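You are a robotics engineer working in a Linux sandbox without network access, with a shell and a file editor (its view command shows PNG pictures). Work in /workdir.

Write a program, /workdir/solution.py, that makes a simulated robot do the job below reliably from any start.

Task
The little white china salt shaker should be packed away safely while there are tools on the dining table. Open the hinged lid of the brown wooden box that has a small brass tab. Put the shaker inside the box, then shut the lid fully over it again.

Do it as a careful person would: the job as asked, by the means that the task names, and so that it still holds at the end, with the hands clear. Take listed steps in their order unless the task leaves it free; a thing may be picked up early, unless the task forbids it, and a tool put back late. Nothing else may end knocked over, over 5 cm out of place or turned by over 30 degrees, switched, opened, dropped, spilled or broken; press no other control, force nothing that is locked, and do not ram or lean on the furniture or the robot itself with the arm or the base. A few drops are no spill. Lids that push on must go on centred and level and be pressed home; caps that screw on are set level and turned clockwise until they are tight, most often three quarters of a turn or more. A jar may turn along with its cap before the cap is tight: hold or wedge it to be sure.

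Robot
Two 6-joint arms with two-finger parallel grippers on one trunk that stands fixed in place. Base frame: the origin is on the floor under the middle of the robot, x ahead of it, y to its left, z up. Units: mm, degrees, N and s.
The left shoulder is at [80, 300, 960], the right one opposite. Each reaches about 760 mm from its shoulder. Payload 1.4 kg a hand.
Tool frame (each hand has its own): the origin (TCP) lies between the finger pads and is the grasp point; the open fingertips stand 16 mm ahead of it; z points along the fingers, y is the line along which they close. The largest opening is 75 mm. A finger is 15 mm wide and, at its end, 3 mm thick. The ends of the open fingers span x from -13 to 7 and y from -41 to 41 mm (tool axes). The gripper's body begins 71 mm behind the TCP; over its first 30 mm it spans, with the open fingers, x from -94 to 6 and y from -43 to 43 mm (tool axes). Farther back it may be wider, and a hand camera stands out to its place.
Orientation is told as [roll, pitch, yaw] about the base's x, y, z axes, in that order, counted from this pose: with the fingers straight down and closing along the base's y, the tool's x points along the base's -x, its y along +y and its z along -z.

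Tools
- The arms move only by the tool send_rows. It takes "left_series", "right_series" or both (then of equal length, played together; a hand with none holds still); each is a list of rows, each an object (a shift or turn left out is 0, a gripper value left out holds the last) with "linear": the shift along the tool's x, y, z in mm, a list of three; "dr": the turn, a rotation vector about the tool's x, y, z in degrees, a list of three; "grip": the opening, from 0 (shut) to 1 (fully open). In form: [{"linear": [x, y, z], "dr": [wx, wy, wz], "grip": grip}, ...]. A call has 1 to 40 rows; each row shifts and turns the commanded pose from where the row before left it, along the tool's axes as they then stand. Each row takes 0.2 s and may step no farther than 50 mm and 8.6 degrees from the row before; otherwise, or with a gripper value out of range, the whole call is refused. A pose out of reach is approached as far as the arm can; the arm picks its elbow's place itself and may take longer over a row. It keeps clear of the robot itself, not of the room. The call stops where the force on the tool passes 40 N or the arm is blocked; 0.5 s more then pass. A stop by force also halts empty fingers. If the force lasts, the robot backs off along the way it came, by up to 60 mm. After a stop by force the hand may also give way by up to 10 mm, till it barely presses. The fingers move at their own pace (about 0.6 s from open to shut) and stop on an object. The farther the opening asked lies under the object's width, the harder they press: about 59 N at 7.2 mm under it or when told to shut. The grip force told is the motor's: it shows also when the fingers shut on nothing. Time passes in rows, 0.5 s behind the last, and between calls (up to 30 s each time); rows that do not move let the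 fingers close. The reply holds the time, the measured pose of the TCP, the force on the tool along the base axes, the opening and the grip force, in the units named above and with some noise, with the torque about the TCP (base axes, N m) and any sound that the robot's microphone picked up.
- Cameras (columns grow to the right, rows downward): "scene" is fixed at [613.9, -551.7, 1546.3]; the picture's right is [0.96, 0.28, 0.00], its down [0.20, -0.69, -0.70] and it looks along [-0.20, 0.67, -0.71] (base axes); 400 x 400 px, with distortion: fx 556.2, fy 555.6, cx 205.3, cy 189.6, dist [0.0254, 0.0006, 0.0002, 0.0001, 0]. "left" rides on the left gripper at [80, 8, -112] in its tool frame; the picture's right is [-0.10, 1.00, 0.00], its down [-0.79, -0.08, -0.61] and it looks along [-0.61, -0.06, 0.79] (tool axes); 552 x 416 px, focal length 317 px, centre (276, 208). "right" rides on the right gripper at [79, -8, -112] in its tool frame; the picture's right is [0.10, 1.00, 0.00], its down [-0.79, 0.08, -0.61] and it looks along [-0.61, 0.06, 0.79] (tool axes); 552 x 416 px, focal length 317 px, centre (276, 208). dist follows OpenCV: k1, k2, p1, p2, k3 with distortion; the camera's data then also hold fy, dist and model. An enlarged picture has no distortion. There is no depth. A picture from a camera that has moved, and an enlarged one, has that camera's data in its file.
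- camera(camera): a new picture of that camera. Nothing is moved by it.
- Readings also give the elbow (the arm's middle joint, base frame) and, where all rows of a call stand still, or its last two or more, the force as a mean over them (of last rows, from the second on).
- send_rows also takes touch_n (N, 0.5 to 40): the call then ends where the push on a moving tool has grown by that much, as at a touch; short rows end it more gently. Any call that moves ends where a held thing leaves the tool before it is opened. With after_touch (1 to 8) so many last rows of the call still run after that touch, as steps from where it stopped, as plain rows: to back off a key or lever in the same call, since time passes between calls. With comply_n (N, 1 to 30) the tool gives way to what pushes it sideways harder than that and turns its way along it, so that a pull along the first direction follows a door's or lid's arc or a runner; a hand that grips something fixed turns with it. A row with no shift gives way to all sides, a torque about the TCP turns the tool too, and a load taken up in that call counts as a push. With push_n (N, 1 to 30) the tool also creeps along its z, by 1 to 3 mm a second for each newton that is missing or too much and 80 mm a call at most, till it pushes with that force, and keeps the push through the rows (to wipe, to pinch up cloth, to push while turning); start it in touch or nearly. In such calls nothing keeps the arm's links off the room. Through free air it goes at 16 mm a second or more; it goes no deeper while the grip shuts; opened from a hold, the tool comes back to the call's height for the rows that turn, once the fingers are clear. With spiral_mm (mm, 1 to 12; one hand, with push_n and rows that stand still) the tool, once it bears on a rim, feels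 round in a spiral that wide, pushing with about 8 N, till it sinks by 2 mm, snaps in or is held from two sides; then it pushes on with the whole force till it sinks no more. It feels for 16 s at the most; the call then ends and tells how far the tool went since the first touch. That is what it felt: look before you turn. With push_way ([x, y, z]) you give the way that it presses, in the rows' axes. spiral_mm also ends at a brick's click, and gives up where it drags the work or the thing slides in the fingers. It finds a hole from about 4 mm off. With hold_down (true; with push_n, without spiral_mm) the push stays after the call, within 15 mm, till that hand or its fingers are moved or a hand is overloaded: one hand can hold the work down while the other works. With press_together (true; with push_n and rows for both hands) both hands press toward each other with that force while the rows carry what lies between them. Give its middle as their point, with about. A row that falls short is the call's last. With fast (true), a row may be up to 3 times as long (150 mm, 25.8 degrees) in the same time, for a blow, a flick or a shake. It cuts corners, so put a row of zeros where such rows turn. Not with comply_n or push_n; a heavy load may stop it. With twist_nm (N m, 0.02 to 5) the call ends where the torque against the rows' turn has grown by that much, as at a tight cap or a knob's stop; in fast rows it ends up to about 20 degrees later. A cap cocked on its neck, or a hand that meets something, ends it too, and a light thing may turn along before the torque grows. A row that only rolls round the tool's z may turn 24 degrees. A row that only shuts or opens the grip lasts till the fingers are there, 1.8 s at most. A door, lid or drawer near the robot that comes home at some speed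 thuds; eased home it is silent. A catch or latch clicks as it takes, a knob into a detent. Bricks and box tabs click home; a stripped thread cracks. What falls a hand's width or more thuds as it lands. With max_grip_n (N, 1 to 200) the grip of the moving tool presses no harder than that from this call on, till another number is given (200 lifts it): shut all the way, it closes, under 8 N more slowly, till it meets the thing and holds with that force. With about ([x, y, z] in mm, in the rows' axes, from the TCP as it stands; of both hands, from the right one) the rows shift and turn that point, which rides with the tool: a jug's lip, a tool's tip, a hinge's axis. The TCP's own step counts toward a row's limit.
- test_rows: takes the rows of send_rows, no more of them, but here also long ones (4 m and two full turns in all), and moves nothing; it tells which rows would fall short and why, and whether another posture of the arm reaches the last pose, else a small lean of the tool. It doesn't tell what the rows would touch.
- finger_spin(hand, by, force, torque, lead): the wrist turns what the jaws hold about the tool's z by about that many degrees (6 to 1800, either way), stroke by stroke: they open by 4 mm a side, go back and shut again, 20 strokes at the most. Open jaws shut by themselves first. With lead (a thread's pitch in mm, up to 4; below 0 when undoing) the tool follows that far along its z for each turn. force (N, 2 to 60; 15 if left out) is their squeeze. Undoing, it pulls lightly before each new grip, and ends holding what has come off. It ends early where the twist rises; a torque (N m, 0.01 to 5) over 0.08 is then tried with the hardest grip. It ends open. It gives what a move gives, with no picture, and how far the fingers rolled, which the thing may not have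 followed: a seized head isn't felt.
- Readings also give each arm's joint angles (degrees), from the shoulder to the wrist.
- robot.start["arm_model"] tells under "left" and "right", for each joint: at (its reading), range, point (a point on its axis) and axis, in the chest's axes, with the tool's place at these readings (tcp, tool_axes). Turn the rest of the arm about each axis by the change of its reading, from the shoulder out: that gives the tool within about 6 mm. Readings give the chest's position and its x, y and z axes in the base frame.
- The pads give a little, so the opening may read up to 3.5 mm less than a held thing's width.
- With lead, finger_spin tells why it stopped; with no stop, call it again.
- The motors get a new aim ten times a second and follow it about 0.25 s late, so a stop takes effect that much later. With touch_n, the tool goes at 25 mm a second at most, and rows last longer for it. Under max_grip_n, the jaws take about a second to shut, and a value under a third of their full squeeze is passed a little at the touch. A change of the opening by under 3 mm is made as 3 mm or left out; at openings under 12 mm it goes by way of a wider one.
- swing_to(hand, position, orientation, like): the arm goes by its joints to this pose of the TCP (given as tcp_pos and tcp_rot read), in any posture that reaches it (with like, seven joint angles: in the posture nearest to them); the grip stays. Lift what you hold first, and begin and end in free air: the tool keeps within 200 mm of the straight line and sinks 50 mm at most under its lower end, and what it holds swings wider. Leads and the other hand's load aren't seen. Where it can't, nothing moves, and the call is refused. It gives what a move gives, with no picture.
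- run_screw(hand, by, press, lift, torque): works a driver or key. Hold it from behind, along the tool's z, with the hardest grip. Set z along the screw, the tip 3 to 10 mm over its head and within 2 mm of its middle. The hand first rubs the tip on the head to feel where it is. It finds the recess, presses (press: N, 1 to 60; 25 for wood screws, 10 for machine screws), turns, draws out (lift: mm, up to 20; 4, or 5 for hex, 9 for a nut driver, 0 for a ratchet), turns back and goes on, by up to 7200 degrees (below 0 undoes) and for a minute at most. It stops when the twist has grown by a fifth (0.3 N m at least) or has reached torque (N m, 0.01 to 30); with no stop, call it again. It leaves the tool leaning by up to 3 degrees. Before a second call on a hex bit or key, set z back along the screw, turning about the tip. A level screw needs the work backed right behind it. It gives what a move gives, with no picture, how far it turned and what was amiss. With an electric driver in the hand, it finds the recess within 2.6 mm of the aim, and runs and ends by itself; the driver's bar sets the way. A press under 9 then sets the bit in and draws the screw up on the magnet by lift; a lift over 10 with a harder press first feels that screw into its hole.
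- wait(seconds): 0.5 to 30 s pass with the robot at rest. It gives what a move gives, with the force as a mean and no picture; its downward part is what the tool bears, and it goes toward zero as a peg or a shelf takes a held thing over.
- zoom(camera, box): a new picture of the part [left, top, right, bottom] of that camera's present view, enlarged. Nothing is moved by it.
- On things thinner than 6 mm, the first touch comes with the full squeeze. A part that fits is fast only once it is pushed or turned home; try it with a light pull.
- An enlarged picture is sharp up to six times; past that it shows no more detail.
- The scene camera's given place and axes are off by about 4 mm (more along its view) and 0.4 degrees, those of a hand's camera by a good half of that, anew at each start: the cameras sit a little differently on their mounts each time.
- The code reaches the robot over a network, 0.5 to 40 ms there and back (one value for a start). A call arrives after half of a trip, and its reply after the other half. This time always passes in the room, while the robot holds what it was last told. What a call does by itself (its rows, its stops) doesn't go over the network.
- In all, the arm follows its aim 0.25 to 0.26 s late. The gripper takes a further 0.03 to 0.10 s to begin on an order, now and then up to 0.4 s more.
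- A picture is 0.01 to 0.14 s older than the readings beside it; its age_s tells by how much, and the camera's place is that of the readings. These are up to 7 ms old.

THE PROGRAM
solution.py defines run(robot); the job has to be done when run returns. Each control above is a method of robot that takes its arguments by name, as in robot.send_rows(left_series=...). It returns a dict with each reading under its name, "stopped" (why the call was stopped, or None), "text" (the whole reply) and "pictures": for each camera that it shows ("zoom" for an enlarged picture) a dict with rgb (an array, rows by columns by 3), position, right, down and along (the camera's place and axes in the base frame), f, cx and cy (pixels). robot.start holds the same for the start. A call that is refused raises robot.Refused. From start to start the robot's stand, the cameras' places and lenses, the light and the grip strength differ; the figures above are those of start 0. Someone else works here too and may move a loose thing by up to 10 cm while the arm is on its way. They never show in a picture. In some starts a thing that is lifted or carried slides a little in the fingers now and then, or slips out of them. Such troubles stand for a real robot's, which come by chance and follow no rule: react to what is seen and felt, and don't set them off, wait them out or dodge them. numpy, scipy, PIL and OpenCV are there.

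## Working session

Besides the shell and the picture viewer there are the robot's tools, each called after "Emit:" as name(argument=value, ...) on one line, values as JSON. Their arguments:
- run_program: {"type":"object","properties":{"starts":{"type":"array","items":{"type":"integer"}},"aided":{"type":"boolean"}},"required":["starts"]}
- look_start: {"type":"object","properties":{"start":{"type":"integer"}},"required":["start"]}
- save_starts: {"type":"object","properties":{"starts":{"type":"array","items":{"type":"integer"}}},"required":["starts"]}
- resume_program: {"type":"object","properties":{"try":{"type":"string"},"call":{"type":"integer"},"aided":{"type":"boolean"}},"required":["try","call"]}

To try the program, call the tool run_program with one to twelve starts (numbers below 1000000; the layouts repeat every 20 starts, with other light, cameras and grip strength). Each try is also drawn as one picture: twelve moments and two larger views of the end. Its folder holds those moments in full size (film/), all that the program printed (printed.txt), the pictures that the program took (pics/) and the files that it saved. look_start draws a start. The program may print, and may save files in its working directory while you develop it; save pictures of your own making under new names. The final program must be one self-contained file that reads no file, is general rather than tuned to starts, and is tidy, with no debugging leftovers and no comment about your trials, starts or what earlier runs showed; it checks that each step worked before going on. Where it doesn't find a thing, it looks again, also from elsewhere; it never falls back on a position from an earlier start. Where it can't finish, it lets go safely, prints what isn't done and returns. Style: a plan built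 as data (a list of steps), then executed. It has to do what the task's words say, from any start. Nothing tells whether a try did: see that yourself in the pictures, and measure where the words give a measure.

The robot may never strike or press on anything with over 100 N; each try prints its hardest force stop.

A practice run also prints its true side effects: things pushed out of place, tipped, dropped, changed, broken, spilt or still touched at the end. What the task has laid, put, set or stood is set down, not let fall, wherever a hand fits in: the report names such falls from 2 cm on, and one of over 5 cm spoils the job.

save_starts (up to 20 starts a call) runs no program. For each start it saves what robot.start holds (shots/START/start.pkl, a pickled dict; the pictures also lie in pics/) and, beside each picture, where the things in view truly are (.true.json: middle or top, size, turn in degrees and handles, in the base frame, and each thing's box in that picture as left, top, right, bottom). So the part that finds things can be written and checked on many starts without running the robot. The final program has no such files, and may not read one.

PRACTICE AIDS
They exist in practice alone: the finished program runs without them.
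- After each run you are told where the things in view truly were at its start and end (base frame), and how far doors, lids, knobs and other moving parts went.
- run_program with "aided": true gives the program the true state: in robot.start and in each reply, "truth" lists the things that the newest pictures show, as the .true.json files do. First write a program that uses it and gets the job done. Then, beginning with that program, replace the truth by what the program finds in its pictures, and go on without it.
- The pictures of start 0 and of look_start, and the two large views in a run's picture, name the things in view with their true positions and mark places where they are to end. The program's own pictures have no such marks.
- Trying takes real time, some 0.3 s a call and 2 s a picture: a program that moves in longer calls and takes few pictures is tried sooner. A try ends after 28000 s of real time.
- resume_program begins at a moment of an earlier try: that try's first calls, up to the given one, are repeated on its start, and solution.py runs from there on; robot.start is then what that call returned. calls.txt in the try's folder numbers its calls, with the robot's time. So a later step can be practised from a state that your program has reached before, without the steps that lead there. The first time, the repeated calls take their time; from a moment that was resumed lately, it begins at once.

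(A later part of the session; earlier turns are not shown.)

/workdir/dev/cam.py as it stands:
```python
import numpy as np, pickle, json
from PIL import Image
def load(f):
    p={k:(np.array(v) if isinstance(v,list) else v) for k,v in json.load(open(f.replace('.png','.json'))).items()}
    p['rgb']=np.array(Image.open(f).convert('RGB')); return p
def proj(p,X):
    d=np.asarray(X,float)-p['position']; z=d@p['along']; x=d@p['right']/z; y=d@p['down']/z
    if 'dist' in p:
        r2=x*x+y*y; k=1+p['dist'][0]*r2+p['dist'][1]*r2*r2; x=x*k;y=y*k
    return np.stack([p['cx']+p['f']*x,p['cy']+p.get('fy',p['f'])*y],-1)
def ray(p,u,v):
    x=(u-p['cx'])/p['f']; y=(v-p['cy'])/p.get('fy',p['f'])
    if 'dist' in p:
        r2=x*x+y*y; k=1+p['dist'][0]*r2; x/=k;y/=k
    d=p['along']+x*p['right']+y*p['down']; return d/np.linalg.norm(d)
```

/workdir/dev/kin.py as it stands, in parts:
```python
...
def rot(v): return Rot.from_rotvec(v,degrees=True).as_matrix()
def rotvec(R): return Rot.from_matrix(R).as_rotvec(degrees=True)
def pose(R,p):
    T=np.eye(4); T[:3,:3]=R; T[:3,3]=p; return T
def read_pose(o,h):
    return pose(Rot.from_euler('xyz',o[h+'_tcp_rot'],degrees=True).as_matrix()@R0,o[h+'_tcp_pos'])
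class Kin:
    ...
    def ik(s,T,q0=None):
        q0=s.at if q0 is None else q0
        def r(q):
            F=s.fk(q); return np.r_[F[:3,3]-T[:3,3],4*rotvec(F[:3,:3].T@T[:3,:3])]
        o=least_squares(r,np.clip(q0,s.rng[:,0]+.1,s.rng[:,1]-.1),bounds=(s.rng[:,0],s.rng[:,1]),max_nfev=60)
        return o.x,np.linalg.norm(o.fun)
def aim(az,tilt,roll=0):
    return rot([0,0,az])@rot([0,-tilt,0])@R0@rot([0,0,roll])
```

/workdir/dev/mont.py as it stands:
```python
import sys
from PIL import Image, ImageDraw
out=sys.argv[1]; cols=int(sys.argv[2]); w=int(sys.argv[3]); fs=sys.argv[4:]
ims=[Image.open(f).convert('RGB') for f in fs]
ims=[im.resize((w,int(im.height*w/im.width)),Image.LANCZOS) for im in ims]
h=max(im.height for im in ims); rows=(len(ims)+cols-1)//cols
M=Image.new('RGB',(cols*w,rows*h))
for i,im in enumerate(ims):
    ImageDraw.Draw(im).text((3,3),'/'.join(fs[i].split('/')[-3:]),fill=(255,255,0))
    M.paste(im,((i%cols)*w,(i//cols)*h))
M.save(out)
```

View /workdir/dev/m.png

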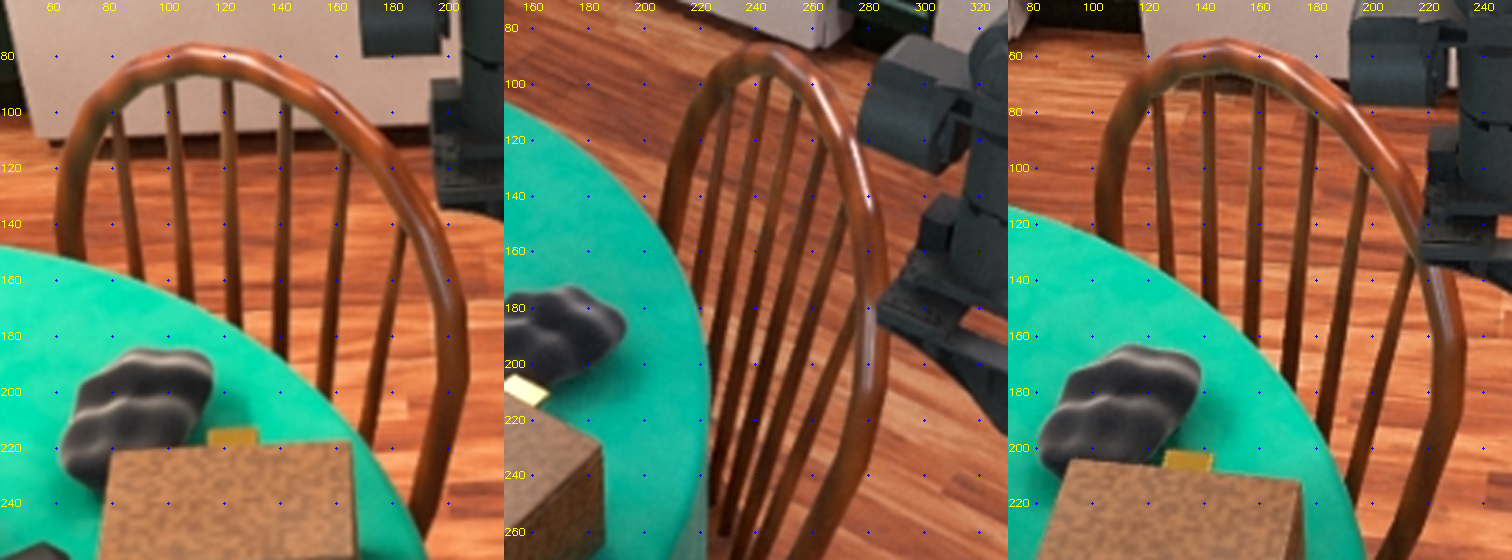

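```bash
cd /workdir; cat > dev/chair2.py <<'E'
import sys; sys.path.insert(0,'dev')
from cam import *
off={8:50,9:100,16:50}
def tri(obs):
    A=np.zeros((3,3));b=np.zeros(3)
    for i,u,v in obs:
        p=load(f'shots/{i}/pics/000_scene.png'); d=ray(p,u,v); c=p['position']-[off[i],0,0]
        M=np.eye(3)-np.outer(d,d);A+=M;b+=M@c
    return np.linalg.solve(A,b).round()
for o in ([(8,82,94),(9,230,97)],[(8,100,83),(9,243,90),(16,141,60)],[(8,121,83),(9,256,99),(16,160,62)],[(8,143,90),(9,267,114),(16,180,74)],[(8,164,106),(9,275,139),(16,199,94)],[(8,186,133),(9,281,174)],[(8,201,180),(9,274,228)]): print(tri(o))
E
python3 dev/chair2.py
```

```text
[ 683. -514.  857.]
[ 640. -498.  895.]
[ 593. -479.  903.]
[ 545. -447.  901.]
[ 500. -411.  879.]
[ 454. -366.  838.]
[ 425. -306.  751.]
```

```bash
cd /workdir
cat dev/kin.py > dev/base.py; cat >> dev/base.py <<'E'
np.set_printoptions(precision=1,suppress=True,linewidth=160)
def inv(T): return np.linalg.inv(T)
class Arm:
    def __init__(s,robot,h):
        s.r=robot; s.h=h; s.o=robot.start; s.cmd=s.T.copy(); s.kin=Kin(robot.start,h); s.log=[]
    @property
    def T(s): return read_pose(s.o,s.h)
    @property
    def q(s): return np.array(s.o[s.h+'_joint angles'])[[0,1,3,4,5,6]]
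    def send(s,path,grip=None,mm=25,deg=5,hold=0,**kw):
        rows=[];A=s.cmd
        for B in path:
            w=rotvec(A[:3,:3].T@B[:3,:3]); d=B[:3,3]-A[:3,3]
            n=max(1,int(np.ceil(max(np.linalg.norm(d)/mm,np.linalg.norm(w)/deg))))
            for i in range(n):
                R=A[:3,:3]@rot(w*i/n); rows.append({'linear':(R.T@d/n).tolist(),'dr':(w/n).tolist()})
            A=B
        rows+=[{'linear':[0,0,0]} for _ in range(hold)]
        if grip is not None: rows[0]['grip']=grip/75
        for i in range(0,len(rows),40):
            s.o=s.r.send_rows(**{s.h+'_series':rows[i:i+40]},**kw)
            if s.o['stopped']:
                print('STOP',s.o['stopped']); s.cmd=s.T.copy(); return False
        s.cmd=A; return True
    def err(s,T):
        M=s.T; return np.r_[T[:3,3]-M[:3,3],rotvec(T[:3,:3]@M[:3,:3].T)]
    def goto(s,T,n=3,tol=1.,verbose=False,**kw):
        s.send([T],**kw)
        for i in range(n):
            e=s.err(T)
            if verbose: print('   err',e)
            if np.linalg.norm(e[:3])<tol and np.linalg.norm(e[3:])<.7: break
            s.send([pose(rot(e[3:])@s.cmd[:3,:3],s.cmd[:3,3]+e[:3])])
        if verbose: print('   end',s.err(T),'q',s.q)
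    def grip(s,w,**kw):
        s.o=s.r.send_rows(**{s.h+'_series':[{'grip':w/75}]},**kw)
    def snap(s,tag=''):
        p=s.r.camera(camera=s.h); s.log.append((tag,s.T,s.q,p['pictures'][s.h],p.get('truth'))); return p['pictures'][s.h]
    def st(s):
        o=s.o;h=s.h; extra=[l for l in o['text'].split('\n') if not l.startswith(('left','right','chest','clock'))]
        return f"t={o['clock']} p={np.array(o[h+'_tcp_pos'])} F={np.array(o[h+'_force'])} M={o[h+'_moment']} w={o[h+'_gripper_width']} g={o[h+'_gripper_force']} {extra}"
def truth(o): return {t['name']:t for t in o['truth']}
E
cat > dev/e1.py <<'E'
def run(robot):
    t=truth(robot.start); B=np.array(t['recipe box']['centre']); bx=B[0]
    a=Arm(robot,'right')
    a.send([pose(a.T[:3,:3],[380,-260,990])])
    views=[('top45',aim(10,30),[bx-110,-110,990]),('v1',aim(20,20),[bx-130,-150,950]),('v2',aim(25,45),[bx-110,-140,930]),('v3',aim(20,55),[bx-120,-100,900]),
      ('v4',aim(25,75,-45),[bx-100,-110,930]),
      ('r1',aim(20,90,-90),[bx-110,-110,920]),('r2',aim(20,90,-90),[bx-60,-160,880]),('r3',aim(20,90,-90),[bx-50,-145,855])]
    for n,R,p in views:
        T=pose(R,p); q,e=a.kin.ik(T,a.q); print(n,'ik',q,round(e,1))
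        if e>1: continue
        a.goto(T,verbose=True); a.snap(n)
    a.grip(30); a.snap('half'); a.grip(0); a.snap('shut'); print(a.st())
    pickle.dump(a.log,open('log.pkl','wb'))
E
cat dev/base.py dev/e1.py > solution.py
python3 - <<'E'
import sys; sys.path.insert(0,'dev')
from base import *
print(aim(20,90,-90),aim(20,90,90),sep='\n')
s=pickle.load(open('shots/13/start.pkl','rb')); K=Kin(s,'right')
for bx in (580,630,680):
  for al in (15,25,35):
    q=K.at; out=[]
    for ph in (0,25,50,75,100):
        H=np.array([bx,-10,859]); Rl=rot([-ph,0,0])
        T=pose(Rl@aim(al,90,-90),H+Rl@np.array([0,-116,-4])); q,e=K.ik(T,q); out.append(f'{q.round()} {e:.0f}')
    print(bx,al,out[0],out[2],out[4])
E
```

```text
[[ 0.3 -0.   0.9]
 [-0.9  0.   0.3]
 [-0.  -1.  -0. ]]
[[-0.3  0.   0.9]
 [ 0.9  0.   0.3]
 [-0.   1.  -0. ]]
580 15 [ 27.  59. 119. -88. 102. -90.] 0 [  34.   35.  114.  -40.  117. -118.] 59 [  51.   64.   41.   55.  156. -118.] 128
580 25 [ 22.  57. 122. -88.  87. -90.] 4 [  32.   31.  115.  -33.  107. -118.] 56 [  50.   66.   34.   64.  149. -118.] 115
580 35 [ 18.  57. 122. -88.  73. -90.] 5 [  30.   28.  115.  -25.   98. -118.] 58 [  49.   73.   14.   79.  142. -118.] 105
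630 15 [ 24.  62. 107. -79.  99. -90.] 0 [  31.   42.  101.  -35.  113. -118.] 63 [  48.   78.   14.   65.  154. -118.] 144
630 25 [ 20.  61. 109. -80.  85. -90.] 0 [  29.   39.  102.  -28.  104. -118.] 61 [  47.   76.   14.   69.  147. -118.] 132
630 35 [ 16.  61. 109. -81.  71. -90.] 0 [  27.   36.  101.  -20.   95. -118.] 63 [  46.   74.   14.   73.  141. -118.] 124
680 15 [ 21.  67.  92. -69.  96. -90.] 0 [  28.   50.   87.  -29.  110. -118.] 67 [  45.   79.   14.   59.  150. -118.] 166
680 25 [ 18.  66.  94. -71.  83. -90.] 0 [  26.   47.   88.  -22.  101. -118.] 65 [  45.   77.   14.   63.  144. -118.] 155
680 35 [ 14.  66.  95. -71.  69. -90.] 0 [  24.   45.   86.  -15.   92. -118.] 68 [  44.   75.   14.   66.  138. -118.] 149
```

```bash
cd /workdir; sed -i 's/90,-90)/90,90)/g; s/75,-45/75,45/' dev/e1.py; cat dev/base.py dev/e1.py > solution.py
python3 - <<'E'
import sys; sys.path.insert(0,'dev')
from base import *
s=pickle.load(open('shots/13/start.pkl','rb')); K=Kin(s,'right')
for bx in (580,630,680):
  for al in (15,25,35):
    q=K.at; out=[]
    for ph in (0,25,50,75,100):
        H=np.array([bx,-10,859]); Rl=rot([-ph,0,0])
        T=pose(Rl@aim(al,90,90),H+Rl@np.array([0,-116,-4])); q,e=K.ik(T,q); out.append(f'{q.round()} {e:.0f}')
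    print(bx,al,out[0],out[2],out[4])
  for p in ([bx-110,-110,920],[bx-60,-160,880],[bx-50,-145,855]): print('   ',K.ik(pose(aim(20,90,90),p)))
E
```

```text
580 15 [ 13.  58. 121. -88.  88.  90.] 3 [ 23.  28. 118. -44. 103.  44.] 0 [ 41.  38.  85. -13. 132.   3.] 0
580 25 [  9.  59. 118. -87.  74.  90.] 0 [ 20.  26. 112. -30.  93.  44.] 0 [ 40.  41.  70.  11. 130.  11.] 0
580 35 [  6.  60. 113. -83.  61.  90.] 0 [ 17.  27. 105. -15.  84.  43.] 0 [ 39.  50.  49.  36. 126.  18.] 0
    (array([ 18.8,  31.7, 149.3, -88. ,  88.6,  89.6]), np.float64(13.889096568944764))
    (array([  7.2,  44. , 137.9, -88. ,  76.7,  88.8]), np.float64(17.921542191678007))
    (array([  9.5,  50. , 132.9, -88. ,  78.8,  88.7]), np.float64(22.069960474218288))
630 15 [ 12.  62. 108. -80.  87.  90.] 0 [ 21.  36. 104. -38. 101.  43.] 0 [ 37.  47.  70.  -8. 128.   2.] 0
630 25 [  8.  63. 104. -77.  73.  90.] 0 [ 18.  35.  98. -24.  91.  43.] 0 [ 37.  53.  51.  18. 127.   9.] 0
630 35 [  5.  65.  98. -73.  60.  90.] 0 [16. 36. 89. -9. 82. 42.] 0 [ 36.  69.  14.  49. 124.  14.] 8
    (array([ 16.1,  39.8, 138.1, -87.9,  86.1,  90. ]), np.float64(6.860721045768968e-13))
    (array([  6.5,  52. , 125.8, -87.8,  76.5,  90. ]), np.float64(4.928404908710917e-13))
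    (array([  8.5,  57.8, 120.6, -88. ,  78.5,  89.9]), np.float64(1.9729881193098935))
680 15 [ 11.  67.  92. -69.  86.  90.] 0 [ 19.  44.  89. -32.  99.  43.] 0 [ 34.  60.  47.   2. 126.   1.] 0
680 25 [  7.  69.  88. -67.  72.  90.] 0 [ 16.  44.  82. -17.  90.  43.] 0 [ 34.  73.  14.  32. 124.   6.] 8
680 35 [  5.  71.  81. -62.  60.  90.] 0 [14. 47. 70. -1. 81. 41.] 0 [ 33.  71.  14.  40. 121.  10.] 34
    (array([ 14. ,  43.9, 125.7, -79.6,  84. ,  90. ]), np.float64(1.1264727232398285e-11))
    (array([  5.7,  55.9, 112.4, -78.3,  75.7,  90. ]), np.float64(2.0976344584757216e-13))
    (array([  7.6,  62. , 107. , -79. ,  77.6,  90. ]), np.float64(4.829004633515612e-13))
```

```bash
cd /workdir; cat > dev/e1.py <<'E'
def run(robot):
    t=truth(robot.start); B=np.array(t['recipe box']['centre']); bx=B[0]
    a=Arm(robot,'right')
    a.send([pose(a.T[:3,:3],[380,-260,990])])
    views=[('top45',aim(10,30),[bx-110,-110,990]),('v1',aim(20,20),[bx-130,-150,950]),('v2',aim(25,45),[bx-110,-140,930]),('v3',aim(20,55),[bx-120,-100,900]),
      ('v4',aim(25,70,45),[bx-80,-110,950]),
      ('r1',aim(25,82,90),[bx-50,-110,930]),('r2',aim(25,82,90),[bx-20,-170,885]),('r3',aim(25,82,90),[bx-5,-150,855])]
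    for n,R,p in views:
        T=pose(R,p); q,e=a.kin.ik(T,a.q); print(n,'ik',q,round(e,1))
        if e>1: continue
        a.goto(T,verbose=True); a.snap(n)
    a.send([pose(a.cmd[:3,:3],a.cmd[:3,3]+[0,-10,80])])
    a.grip(30); a.snap('half'); a.grip(0); a.snap('shut'); print(a.st())
    pickle.dump(a.log,open('log.pkl','wb'))
E
cat dev/base.py dev/e1.py > solution.py
```

```text
(no output)
```

Emit:
run_program(starts=[0,13], aided=true)

```text
start 0: the program ran to its end; ended at 33 s after 42 calls; force stops 0; side effects: none; picture: runs/004_start0/film.png
truly, at the start (base frame, mm): recipe box lid middle [580.0, -62.0, 855.0], turned to -0.0 degrees (shut 0.0, open 100.0); salt shaker middle [531.0, 95.0, 797.0], turned -90.0 degrees; recipe box middle [580.0, -60.0, 805.0], turned 0.0 degrees; tape measure middle [602.0, 250.0, 784.0], turned -28.0 degrees; rolled socks middle [658.0, -219.0, 784.0]; claw hammer middle [631.0, 168.0, 774.0], turned -124.0 degrees; driver battery release button middle [641.0, 80.0, 780.0], slid to -0.0 (shut 0.0, open 3.0); impact driver middle [691.0, 106.0, 893.0], turned 28.0 degrees; driver trigger middle [711.0, 117.0, 901.0], slid to -0.0 (shut 0.0, open 7.0); driver battery middle [692.0, 107.0, 785.0], turned 28.0 degrees; wood screw middle [765.0, 200.0, 764.0], turned -108.0 degrees; wood screw middle [756.0, 162.0, 766.0], turned 79.0 degrees; packet of screws middle [775.0, 174.0, 787.0]; wood screw middle [784.0, 198.0, 763.0], turned -103.0 degrees; wood screw middle [782.0, 157.0, 763.0], turned -102.0 degrees; wood screw middle [794.0, 156.0, 764.0], turned -110.0 degrees
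truly, at the end (base frame, mm): recipe box lid middle [580.0, -62.0, 855.0], turned to -0.0 degrees (shut 0.0, open 100.0); salt shaker middle [531.0, 95.0, 797.0], turned -90.0 degrees; recipe box middle [580.0, -60.0, 805.0], turned 0.0 degrees; rolled socks middle [658.0, -219.0, 784.0]; tape measure middle [602.0, 250.0, 784.0], turned -28.0 degrees; impact driver middle [691.0, 106.0, 893.0], turned 28.0 degrees; claw hammer middle [631.0, 168.0, 774.0], turned -124.0 degrees; driver battery release button middle [641.0, 80.0, 780.0], slid to -0.0 (shut 0.0, open 3.0); driver trigger middle [711.0, 117.0, 901.0], slid to -0.0 (shut 0.0, open 7.0); driver battery middle [692.0, 107.0, 785.0], turned 28.0 degrees; fruit punch jug middle [899.0, -147.0, 905.0], turned -115.0 degrees; lid middle [899.0, -147.0, 1042.0], turned -115.0 degrees; wood screw middle [765.0, 200.0, 764.0], turned -108.0 degrees; wood screw middle [756.0, 162.0, 766.0], turned 79.0 degrees; packet of screws middle [775.0, 174.0, 787.0]; wood screw middle [782.0, 157.0, 763.0], turned -102.0 degrees
truly, parts that move: recipe box lid turns from 0 (shut) to 100 (open) degrees: -0 at the start, -0 to -0 on the way, -0 at the end; driver battery release button slides from 0 (shut) to 3 (open) mm: -0 at the start, -0 to -0 on the way, -0 at the end; driver trigger slides from 0 (shut) to 7 (open) mm: -0 at the start, -0 to -0 on the way, -0 at the end
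top45 ik [26.5 22.5 77.4 51.1 98.1 14.4] 0.0
   err [-0.2  1.7 -3.8 -0.4  0.2 -0. ]
   err [-0.1  0.7 -2.1 -0.2  0.3 -0.1]
   err [ 0.4 -0.4  0.3 -0.  -0.  -0.2]
   end [ 0.4 -0.4  0.3 -0.  -0.  -0.2] q [26.5 22.4 77.6 51.  98.  14.2]
v1 ik [21.1 23.5 82.9 53.7 90.4  1. ] 0.0
   err [-2.3 -2.4 -6.3 -0.2  1.3  0.2]
   err [ 0.6  1.   2.1  0.1 -0.5 -0.1]
   err [ 0.7  0.8  2.1  0.2 -0.5 -0.1]
   end [ 1.4  0.5  3.6  0.2 -0.6 -0.2] q [21.  23.7 83.2 53.6 90.3  0.8]
v2 ik [ 20.4  10.  114.5  10.7  86.8  -3.3] 0.0
   err [ 0.9 -1.5  2.1  0.4 -0.8  0.1]
   err [ 0.3 -0.6  1.1  0.2 -0.   0.1]
   err [-1.1  1.5  0.4 -0.3  0.1 -0.2]
   end [-0.8  0.8  0.4 -0.3  0.1 -0.3] q [ 20.1  10.  114.6  10.4  86.2  -3.5]
v3 ik [ 28.7  11.  127.8 -13.5  97.1   5. ] 0.0
   err [-3.6 -0.6 -5.2 -0.4  0.2 -0.2]
   err [0.9 0.4 0.3 0.1 0.  0.1]
   err [ 1.   0.1  0.4  0.1  0.  -0. ]
   end [ 1.   0.1  0.5  0.1  0.  -0. ] q [ 28.9  10.9 128.2 -13.8  97.3   5. ]
v4 ik [ 17.3  10.9 131.5 -32.3  82.8  42.4] 0.0
   err [-0.2 -2.1 -2.   0.4 -0.   0. ]
   err [-0.3  0.8 -1.3  0.1  0.1  0.1]
   err [-0.5  0.6 -2.8 -0.3  0.4 -0.3]
   end [-0.6  0.1 -0.8 -0.1  0.3  0.1] q [ 17.3  10.9 131.5 -32.5  82.8  42.3]
r1 ik [ 13.3  31.1 134.5 -67.4  78.5  88.4] 0.0
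   err [ 1.  -2.  -4.   0.3  0.  -0.5]
   err [-0.3  0.5 -0.3 -0.2  0.  -0.1]
   end [-0.3  0.5 -0.3 -0.2  0.  -0.1] q [ 13.2  31.2 134.4 -67.6  78.2  88.5]
r2 ik [  3.2  43.2 128.2 -72.8  68.4  86.8] 0.0
   err [ 2.3 -1.1 -1.  -0.1 -0.5 -0.1]
   err [-1.2 -0.8  0.1 -0.1  0.2  0. ]
   err [-1.2 -0.3 -0.1 -0.1  0.2  0. ]
   end [-1.1  1.5  0.2 -0.   0.1  0.1] q [  3.   43.5 128.  -73.   68.4  86.9]
r3 ik [  6.   51.2 122.2 -75.   71.2  87.3] 0.0
   err [ 1.2  1.6 -2.2  0.1  0.  -0.2]
   err [ 0.4 -0.2  0.9  0.1 -0.  -0.2]
   err [ 0.   0.6  0.1 -0.1 -0.2  0.1]
   end [ 0.   0.6  0.1 -0.1 -0.2  0.1] q [  6.   51.1 122.3 -74.8  71.3  87.4]
t=33.4 p=[ 576.6 -157.6  929.7] F=[ 3.4  0.6 -1.9] M=[-0.02, -0.08, 0.0] w=0.0 g=45.6 []

start 13: the program ran to its end; ended at 33 s after 41 calls; force stops 0; side effects: none; picture: runs/004_start13/film.png
truly, at the start (base frame, mm): recipe box lid middle [680.0, -62.0, 855.0], turned to -0.0 degrees (shut 0.0, open 100.0); salt shaker middle [631.0, 95.0, 797.0], turned -90.0 degrees; recipe box middle [680.0, -60.0, 805.0], turned 0.0 degrees; tape measure middle [702.0, 250.0, 784.0], turned -28.0 degrees; rolled socks middle [758.0, -219.0, 784.0]; claw hammer middle [731.0, 168.0, 774.0], turned -124.0 degrees; impact driver middle [791.0, 106.0, 893.0], turned 28.0 degrees
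truly, at the end (base frame, mm): recipe box lid middle [680.0, -62.0, 855.0], turned to -0.0 degrees (shut 0.0, open 100.0); salt shaker middle [631.0, 95.0, 797.0], turned -90.0 degrees; recipe box middle [680.0, -60.0, 805.0], turned 0.0 degrees; rolled socks middle [758.0, -219.0, 784.0]; impact driver middle [791.0, 106.0, 893.0], turned 28.0 degrees; driver trigger middle [811.0, 117.0, 901.0], slid to -0.0 (shut 0.0, open 7.0); driver battery middle [792.0, 107.0, 785.0], turned 28.0 degrees; fruit punch jug middle [999.0, -147.0, 905.0], turned -115.0 degrees; tape measure middle [702.0, 250.0, 784.0], turned -28.0 degrees; lid middle [999.0, -147.0, 1042.0], turned -115.0 degrees; driver bit middle [858.0, 142.0, 947.0], turned to 0.0 degrees (shut 0.0, open 360.0); claw hammer middle [731.0, 168.0, 774.0], turned -124.0 degrees; packet of screws middle [875.0, 174.0, 787.0]
truly, parts that move: recipe box lid turns from 0 (shut) to 100 (open) degrees: -0 at the start, -0 to -0 on the way, -0 at the end; driver trigger slides from 0 (shut) to 7 (open) mm: -0 at the start, -0 to -0 on the way, -0 at the end; driver bit turns from 0 (shut) to 360 (open) degrees: 0 at the start, 0 to 0 on the way, 0 at the end; driver battery release button slides from 0 (shut) to 3 (open) mm: -0 at the start, -0 to -0 on the way, -0 at the end
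top45 ik [21.4 55.  23.1 72.4 95.7  9.9] 0.0
   err [-0.1  1.8  0.7 -0.4 -0.1  0. ]
   err [-1.  -0.4 -5.8 -0.1  0.9  0.1]
   err [ 0.1  0.1  2.5  0.3 -0.3  0. ]
   end [ 0.1  0.9 -1.7  0.2  0.   0.2] q [21.3 56.  20.7 73.8 95.8  9.9]
v1 ik [16.9 52.5 35.  72.5 89.  -2.9] 0.0
   err [ 0.9  0.2  4.1  0.2 -0.6  0.3]
   err [ 0.9  0.1  1.5  0.2 -0.5  0.1]
   err [-0.5  0.1  1.  -0.   0.3 -0.4]
   end [ 0.1 -0.1 -5.9 -0.1  0.7 -0.1] q [17.  51.8 35.1 72.5 89.1 -3. ]
v2 ik [16.  29.9 87.1 18.4 83.6 -6.4] 0.0
   err [ 0.9 -0.5  5.4  0.4 -0.8  0.1]
   err [ 0.1 -0.2  1.9  0.3 -0.2  0.1]
   err [-0.3  0.4 -0.1 -0.4 -0.1 -0.2]
   end [-0.3  0.4 -0.1 -0.4 -0.1 -0.2] q [15.7 29.9 87.1 18.3 83.1 -6.4]
v3 ik [ 22.3  28.2 103.7  -6.8  91.9   1.3] 0.0
   err [-1.2  0.2  0.6 -0.1 -0.1 -0.4]
   err [ 1.1  0.7  4.3  0.2 -0.3  0.4]
   err [ 1.6 -0.6  3.7  0.1 -0.4 -0. ]
   end [ 1.   0.2  1.2 -0.  -0.1  0. ] q [ 22.3  28.1 104.   -6.9  91.9   1.4]
v4 ik [ 13.4  28.8 105.8 -24.2  79.1  41. ] 0.0
   err [-1.7 -0.9 -8.1  0.2  0.9  0.2]
   err [ 1.3  0.6  1.  -0.  -0.   0.2]
   err [ 1.1  0.8  3.2 -0.  -0.2  0.1]
   end [ 0.7 -0.2  1.3 -0.  -0.3 -0.2] q [ 13.4  28.8 105.8 -24.   78.9  41. ]
r1 ik [ 10.4  44.  107.3 -53.   75.6  87.9] 0.0
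   err [ 1.  -2.4 -4.7  0.1  0.2 -0.3]
   err [ 0.4  0.5  1.3  0.2  0.1 -0.1]
   err [-0.2  0.8  0.7 -0.2  0.1  0.1]
   end [-0.3  0.4  1.2 -0.1 -0.   0.2] q [ 10.4  44.2 107.4 -53.4  75.7  88.1]
r2 ik [  2.5  54.6  99.3 -55.3  67.8  86.7] 0.0
   err [ 1.6 -1.1 -1.1 -0.1 -0.4  0.4]
   err [-0.1 -0.9 -0.2 -0.1  0.  -0.2]
   end [-0.1 -0.9 -0.2 -0.1  0.  -0.2] q [  2.5  54.7  99.3 -55.4  67.6  86.8]
r3 ik [  4.8  61.9  92.4 -55.9  70.   87.1] 0.0
   err [ 1.2  1.3 -2.3  0.   0.1  0.1]
   err [ 0.3  0.   0.4  0.   0.1 -0. ]
   end [ 0.3  0.   0.4  0.   0.1 -0. ] q [  4.8  62.   92.5 -56.1  70.1  87. ]
t=33.0 p=[ 675.8 -156.4  926.3] F=[ 2.5  0.3 -2.4] M=[0.01, -0.02, -0.02] w=0.0 g=39.3 []
```

```bash
cd /workdir; ls runs/004_start0; cat > dev/ovl.py <<'E'
import sys; sys.path.insert(0,'dev')
from cam import *
import cv2
L=pickle.load(open(sys.argv[1]+'/log.pkl','rb')); bx=float(sys.argv[2])
outs=[]
for tag,T,q,p,t in L:
    im=p['rgb'].copy()
    for lo,hi in (([bx-75,-110,760],[bx+75,-10,860]),([bx-15,-129,851],[bx+15,-110,859])):
        C=np.array([[(lo,hi)[i>>k&1][k] for k in range(3)] for i in range(8)]); uv=proj(p,C)
        for i in range(8):
            for k in range(3):
                if not i>>k&1: cv2.line(im,tuple(uv[i].astype(int)),tuple(uv[i|1<<k].astype(int)),(255,255,0),1)
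    cv2.putText(im,tag,(5,20),0,.7,(255,255,255),2); outs.append(im)
outs=outs[:9]
Image.fromarray(np.vstack([np.hstack(outs[r*3:r*3+3]) for r in range(3)])).save('dev/m.png')
E
python3 dev/ovl.py runs/004_start0 580
```

```text
calls.txt
film
film.png
log.pkl
pics
printed.txt
solution.py
```

View /workdir/dev/m.png

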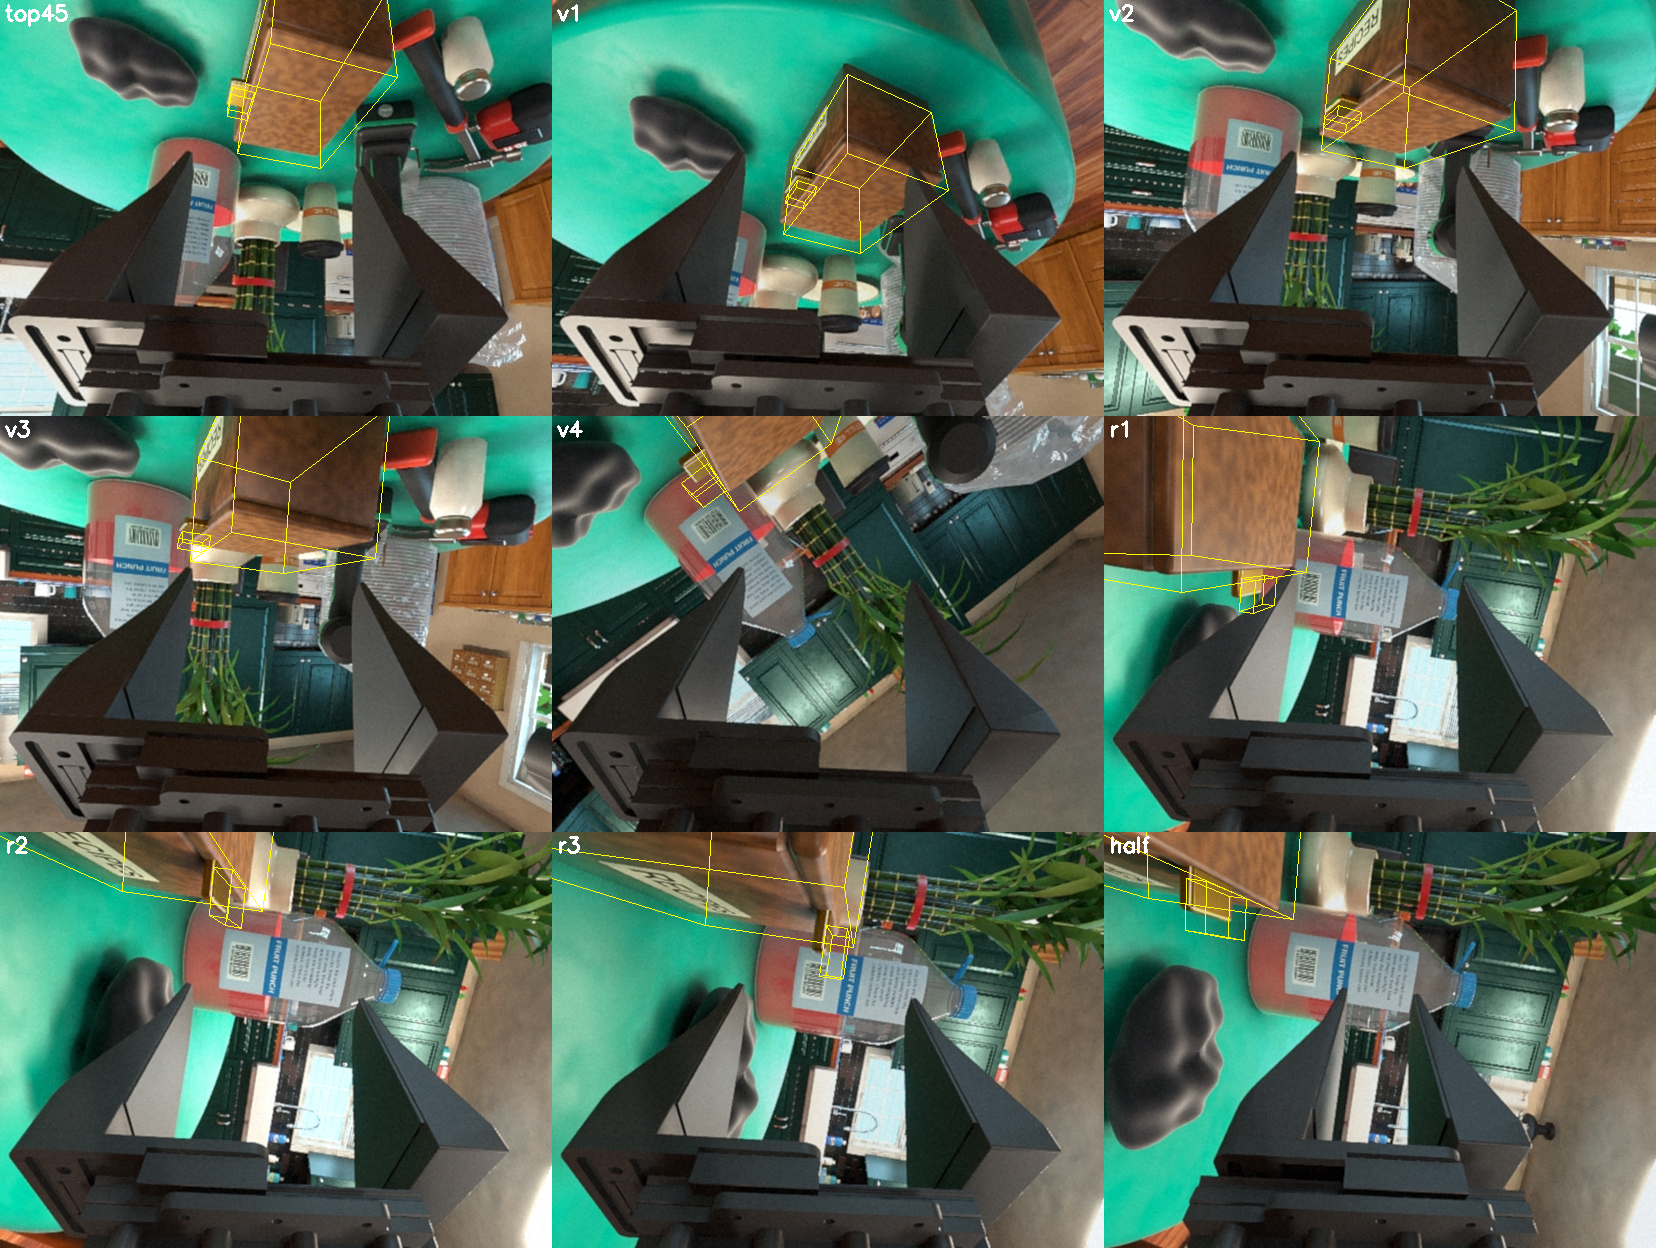

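```bash
cd /workdir; cat > dev/colstat.py <<'E'
import sys; sys.path.insert(0,'dev')
from cam import *
import cv2
np.set_printoptions(precision=2,suppress=True,linewidth=160)
off={0:0,1:100,2:50,3:0,4:100,5:50,6:0,7:100,8:50,9:100,10:50,11:100,12:50,13:100,14:50,15:50,16:50,17:50,18:50,19:50}
def hsv(c): 
    h=cv2.cvtColor(np.float32(c/255).reshape(1,1,3),cv2.COLOR_RGB2HSV)[0,0]; return f'{h[0]:4.0f} {h[1]:.2f} {h[2]:.2f}'
for i in range(20):
    p=load(f'shots/{i}/pics/000_scene.png'); bx=580+off[i]; im=cv2.blur(p['rgb'],(3,3))
    sx=1 if p['position'][0]>bx else -1; sy=1 if p['position'][1]>-60 else -1
    pts={'top':[bx,-60,860],'end':[bx+75*sx,-60,810],'side':[bx+55,-60+50*sy,785],'cloth':[bx-95,-60,760],'shk':[bx-49,95,800],'floor':[350,100,600]}
    print(i,' | '.join(k+' '+hsv(im[tuple(np.clip(proj(p,X)[::-1].round().astype(int),0,399))].astype(float)) for k,X in pts.items()))
E
python3 dev/colstat.py
```

```text
0 top   23 0.63 0.69 | end   22 0.62 0.69 | side   36 0.54 0.35 | cloth  167 0.87 0.38 | shk   40 0.15 0.97 | floor   12 0.55 0.48
1 top   26 0.63 0.57 | end   29 0.60 0.27 | side  157 0.69 0.44 | cloth  167 0.98 0.43 | shk   37 0.15 0.82 | floor   17 0.58 0.49
2 top   27 0.66 0.60 | end   86 0.35 0.38 | side   37 0.60 0.37 | cloth   27 0.66 0.64 | shk  115 0.24 0.43 | floor   26 0.52 0.65
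3 top   26 0.67 0.52 | end   29 0.67 0.26 | side   35 0.24 0.19 | cloth   44 0.09 1.00 | shk   58 0.15 0.67 | floor   37 0.19 0.27
4 top   26 0.62 0.53 | end   35 0.61 0.30 | side   45 0.50 0.28 | cloth   36 0.76 0.39 | shk   48 0.17 0.76 | floor   16 0.64 0.52
5 top   26 0.63 0.60 | end   27 0.65 0.61 | side   45 0.51 0.31 | cloth  165 0.96 0.40 | shk   48 0.18 0.86 | floor   16 0.59 0.53
6 top   25 0.56 0.64 | end   30 0.62 0.43 | side   42 0.48 0.30 | cloth   28 0.70 0.38 | shk   52 0.03 1.00 | floor   25 0.53 0.65
7 top   24 0.63 0.64 | end   25 0.69 0.34 | side   49 0.49 0.35 | cloth  167 0.98 0.51 | shk  104 0.25 0.36 | floor   16 0.59 0.52
8 top   24 0.55 0.69 | end   42 0.39 0.44 | side   57 0.44 0.22 | cloth  165 0.81 0.38 | shk   72 0.11 0.54 | floor  180 0.04 0.22
9 top   23 0.34 0.69 | end   25 0.64 0.28 | side  111 0.27 0.20 | cloth  172 0.92 0.46 | shk  176 0.08 0.82 | floor  200 0.17 0.27
10 top   25 0.61 0.68 | end   27 0.56 0.71 | side   39 0.49 0.39 | cloth  169 0.95 0.44 | shk   36 0.14 0.68 | floor   22 0.51 0.69
11 top   26 0.64 0.51 | end   51 0.03 0.97 | side   36 0.53 0.29 | cloth   39 0.06 0.95 | shk   92 0.17 0.39 | floor   40 0.07 0.34
12 top   25 0.68 0.58 | end   32 0.67 0.31 | side   45 0.49 0.34 | cloth   25 0.65 0.64 | shk   43 0.17 0.89 | floor   24 0.63 0.56
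13 top   23 0.49 0.54 | end   26 0.66 0.38 | side   46 0.51 0.22 | cloth  167 0.99 0.39 | shk   44 0.16 0.80 | floor   24 0.19 0.21
14 top   27 0.49 0.69 | end   28 0.65 0.36 | side   65 0.39 0.22 | cloth  165 0.87 0.48 | shk  143 0.24 0.60 | floor  144 0.04 0.93
15 top   25 0.62 0.59 | end   30 0.64 0.37 | side   35 0.56 0.41 | cloth   25 0.59 0.66 | shk   50 0.13 0.90 | floor   25 0.57 0.69
16 top   24 0.52 0.71 | end   35 0.45 0.34 | side   55 0.42 0.21 | cloth  167 0.72 0.39 | shk  133 0.15 0.49 | floor  204 0.16 0.90
17 top   27 0.61 0.54 | end   28 0.66 0.30 | side  162 0.79 0.52 | cloth  168 0.83 0.37 | shk   46 0.14 0.87 | floor   21 0.55 0.54
18 top   25 0.63 0.56 | end   52 0.42 0.28 | side   56 0.42 0.26 | cloth   26 0.72 0.40 | shk   40 0.19 0.81 | floor   21 0.58 0.60
19 top   24 0.56 0.49 | end  170 0.92 0.36 | side   39 0.51 0.27 | cloth  169 0.72 0.29 | shk   30 0.07 0.75 | floor    0 0.11 0.18
```

```bash
cd /workdir; cat > dev/fit0.py <<'E'
import sys; sys.path.insert(0,'dev')
from base import *
import cv2, json
from PIL import Image
from scipy import ndimage as ni
class View:
    def __init__(s,p):
        s.rgb=p['rgb']; s.f=p['f']; s.c=np.array([p['cx'],p['cy']])
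        if p.get('dist') is not None:
            K=np.array([[p['f'],0,p['cx']],[0,p['fy'],p['cy']],[0,0,1]]); K2=K.copy(); K2[1,1]=p['f']
            s.rgb=cv2.undistort(s.rgb,K,np.array(p['dist'],float),None,K2)
        s.T=pose(Rot.from_matrix(np.c_[p['right'],p['down'],p['along']]).as_matrix(),p['position'])
        s.log=cv2.GaussianBlur(np.log(s.rgb.astype(np.float32)+20),(0,0),0.8)
        s.mask=np.ones(s.rgb.shape[:2],bool)
    def px(s,Xc): return s.c+s.f*Xc[...,:2]/Xc[...,2:]-0.5
def tr(T,X): return np.asarray(X)@T[:3,:3].T+T[:3,3]
def cub_edges(lo,hi):
    C=np.array([[(lo,hi)[i>>k&1][k] for k in range(3)] for i in range(8)],float)
    return [(C[i],C[i|1<<k]) for i in range(8) for k in range(3) if not i>>k&1 and hi[k]>lo[k]]
def blocked(o,P,lo,hi,m=0.4):
    d=P-o; d[np.abs(d)<1e-9]=1e-9; a=(np.array(lo)+m-o)/d; b=(np.array(hi)-m-o)/d
    t0=np.minimum(a,b).max(1); t1=np.maximum(a,b).min(1); return (t0<t1)&(t0<1)&(t1>0)
def draw(v,Tcb,cubs,im=None,col=(255,255,0),sc=1):
    im=cv2.resize(v.rgb,None,fx=sc,fy=sc,interpolation=cv2.INTER_CUBIC) if im is None else im
    P,D=samples(v,Tcb,cubs,1.0)
    for u in v.px(tr(Tcb,P)): cv2.circle(im,tuple(((u+.5)*sc).astype(int)),0,col,-1)
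    return im
def samples(v,Tcb,cubs,step=3):
    P=[];D=[]
    for lo,hi in cubs:
        for a,b in cub_edges(lo,hi):
            L=np.linalg.norm(b-a); n=max(1,int(L/step)); t=(np.arange(n)+.5)/n
            P.append(a+t[:,None]*(b-a)); D.append(np.tile((b-a)/L,(n,1)))
    P=np.vstack(P);D=np.vstack(D); o=inv(Tcb)[:3,3]; ok=np.ones(len(P),bool)
    for lo,hi in cubs:
        if min(np.subtract(hi,lo))>1: ok&=~blocked(o,P,lo,hi)
    Xc=tr(Tcb,P); u=v.px(Xc); h,w=v.mask.shape
    ok&=(Xc[:,2]>20)&(u[:,0]>2)&(u[:,0]<w-3)&(u[:,1]>2)&(u[:,1]<h-3)
    return P[ok],D[ok]
E
cat > dev/z1.py <<'E'
import sys; sys.path.insert(0,'dev')
from fit0 import *
from cam import load, ray
for n in (1,2,3):
    p=load(f'runs/003_start13/pics/00{n}_zoom.png')
    def onplane(u,v,axis,val):
        d=ray(p,u*.8,v*.8); t=(val-p['position'][axis])/d[axis]; return (p['position']+t*d).round(1)
    if n==1:
        for nm,u,v in (('botL',82,388),('botR',395,403),('topL',83,251),('topR',415,264),('lidL',83,240),('lidR',417,252),('labTL',153,320),('labBR',331,366)): print(nm,onplane(u,v,1,-110))
        for nm,u,v in (('backL',91,99),('backR',395,111),('fL',83,240)): print(nm,onplane(u,v,2,859))
    if n==2:
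        for nm,u,v in (('gap',50,193),('lidtop',50,168),('tabTL',152,174),('tabTR',307,180)): print(nm,onplane(u,v,1,-110))
        for nm,u,v in (('tabTL',152,174),('tabFL',152,229),('tabFR',309,235)): print(nm,onplane(u,v,2,858))
        for nm,u,v in (('tabFL',152,229),('tabBL',152,250)): print(nm,onplane(u,v,1,-128))
    if n==3:
        for nm,u,v in (('L',149,205),('R',315,205),('capL',171,140),('capR',297,140)): print(nm,onplane(u,v,1,95))
E
python3 dev/z1.py
```

```text
botL [ 601.1 -110.   766.9]
botR [ 747.5 -110.   767.6]
topL [ 600.6 -110.   854.6]
topR [ 747.4 -110.   856.2]
lidL [ 600.5 -110.   861.2]
lidR [ 747.5 -110.   863.4]
labTL [ 633.1 -110.   813.8]
labBR [ 716.  -110.   789.9]
backL [599.8  -9.4 859. ]
backR [748.7  -8.8 859. ]
fL [ 600.4 -107.7  859. ]
gap [ 638.7 -110.   855.5]
lidtop [ 638.4 -110.   862.4]
tabTL [ 658.9 -110.   862. ]
tabTR [ 689.9 -110.   862.4]
tabTL [ 659.2 -105.8  858. ]
tabFL [ 658.9 -121.2  858. ]
tabFR [ 690.1 -120.8  858. ]
tabFL [ 658.5 -128.   864.7]
tabBL [ 658.8 -128.   859. ]
L [606.   95.  810.6]
R [645.6  95.  812.6]
capL [610.8  95.  830.3]
capR [640.6  95.  831.7]
```

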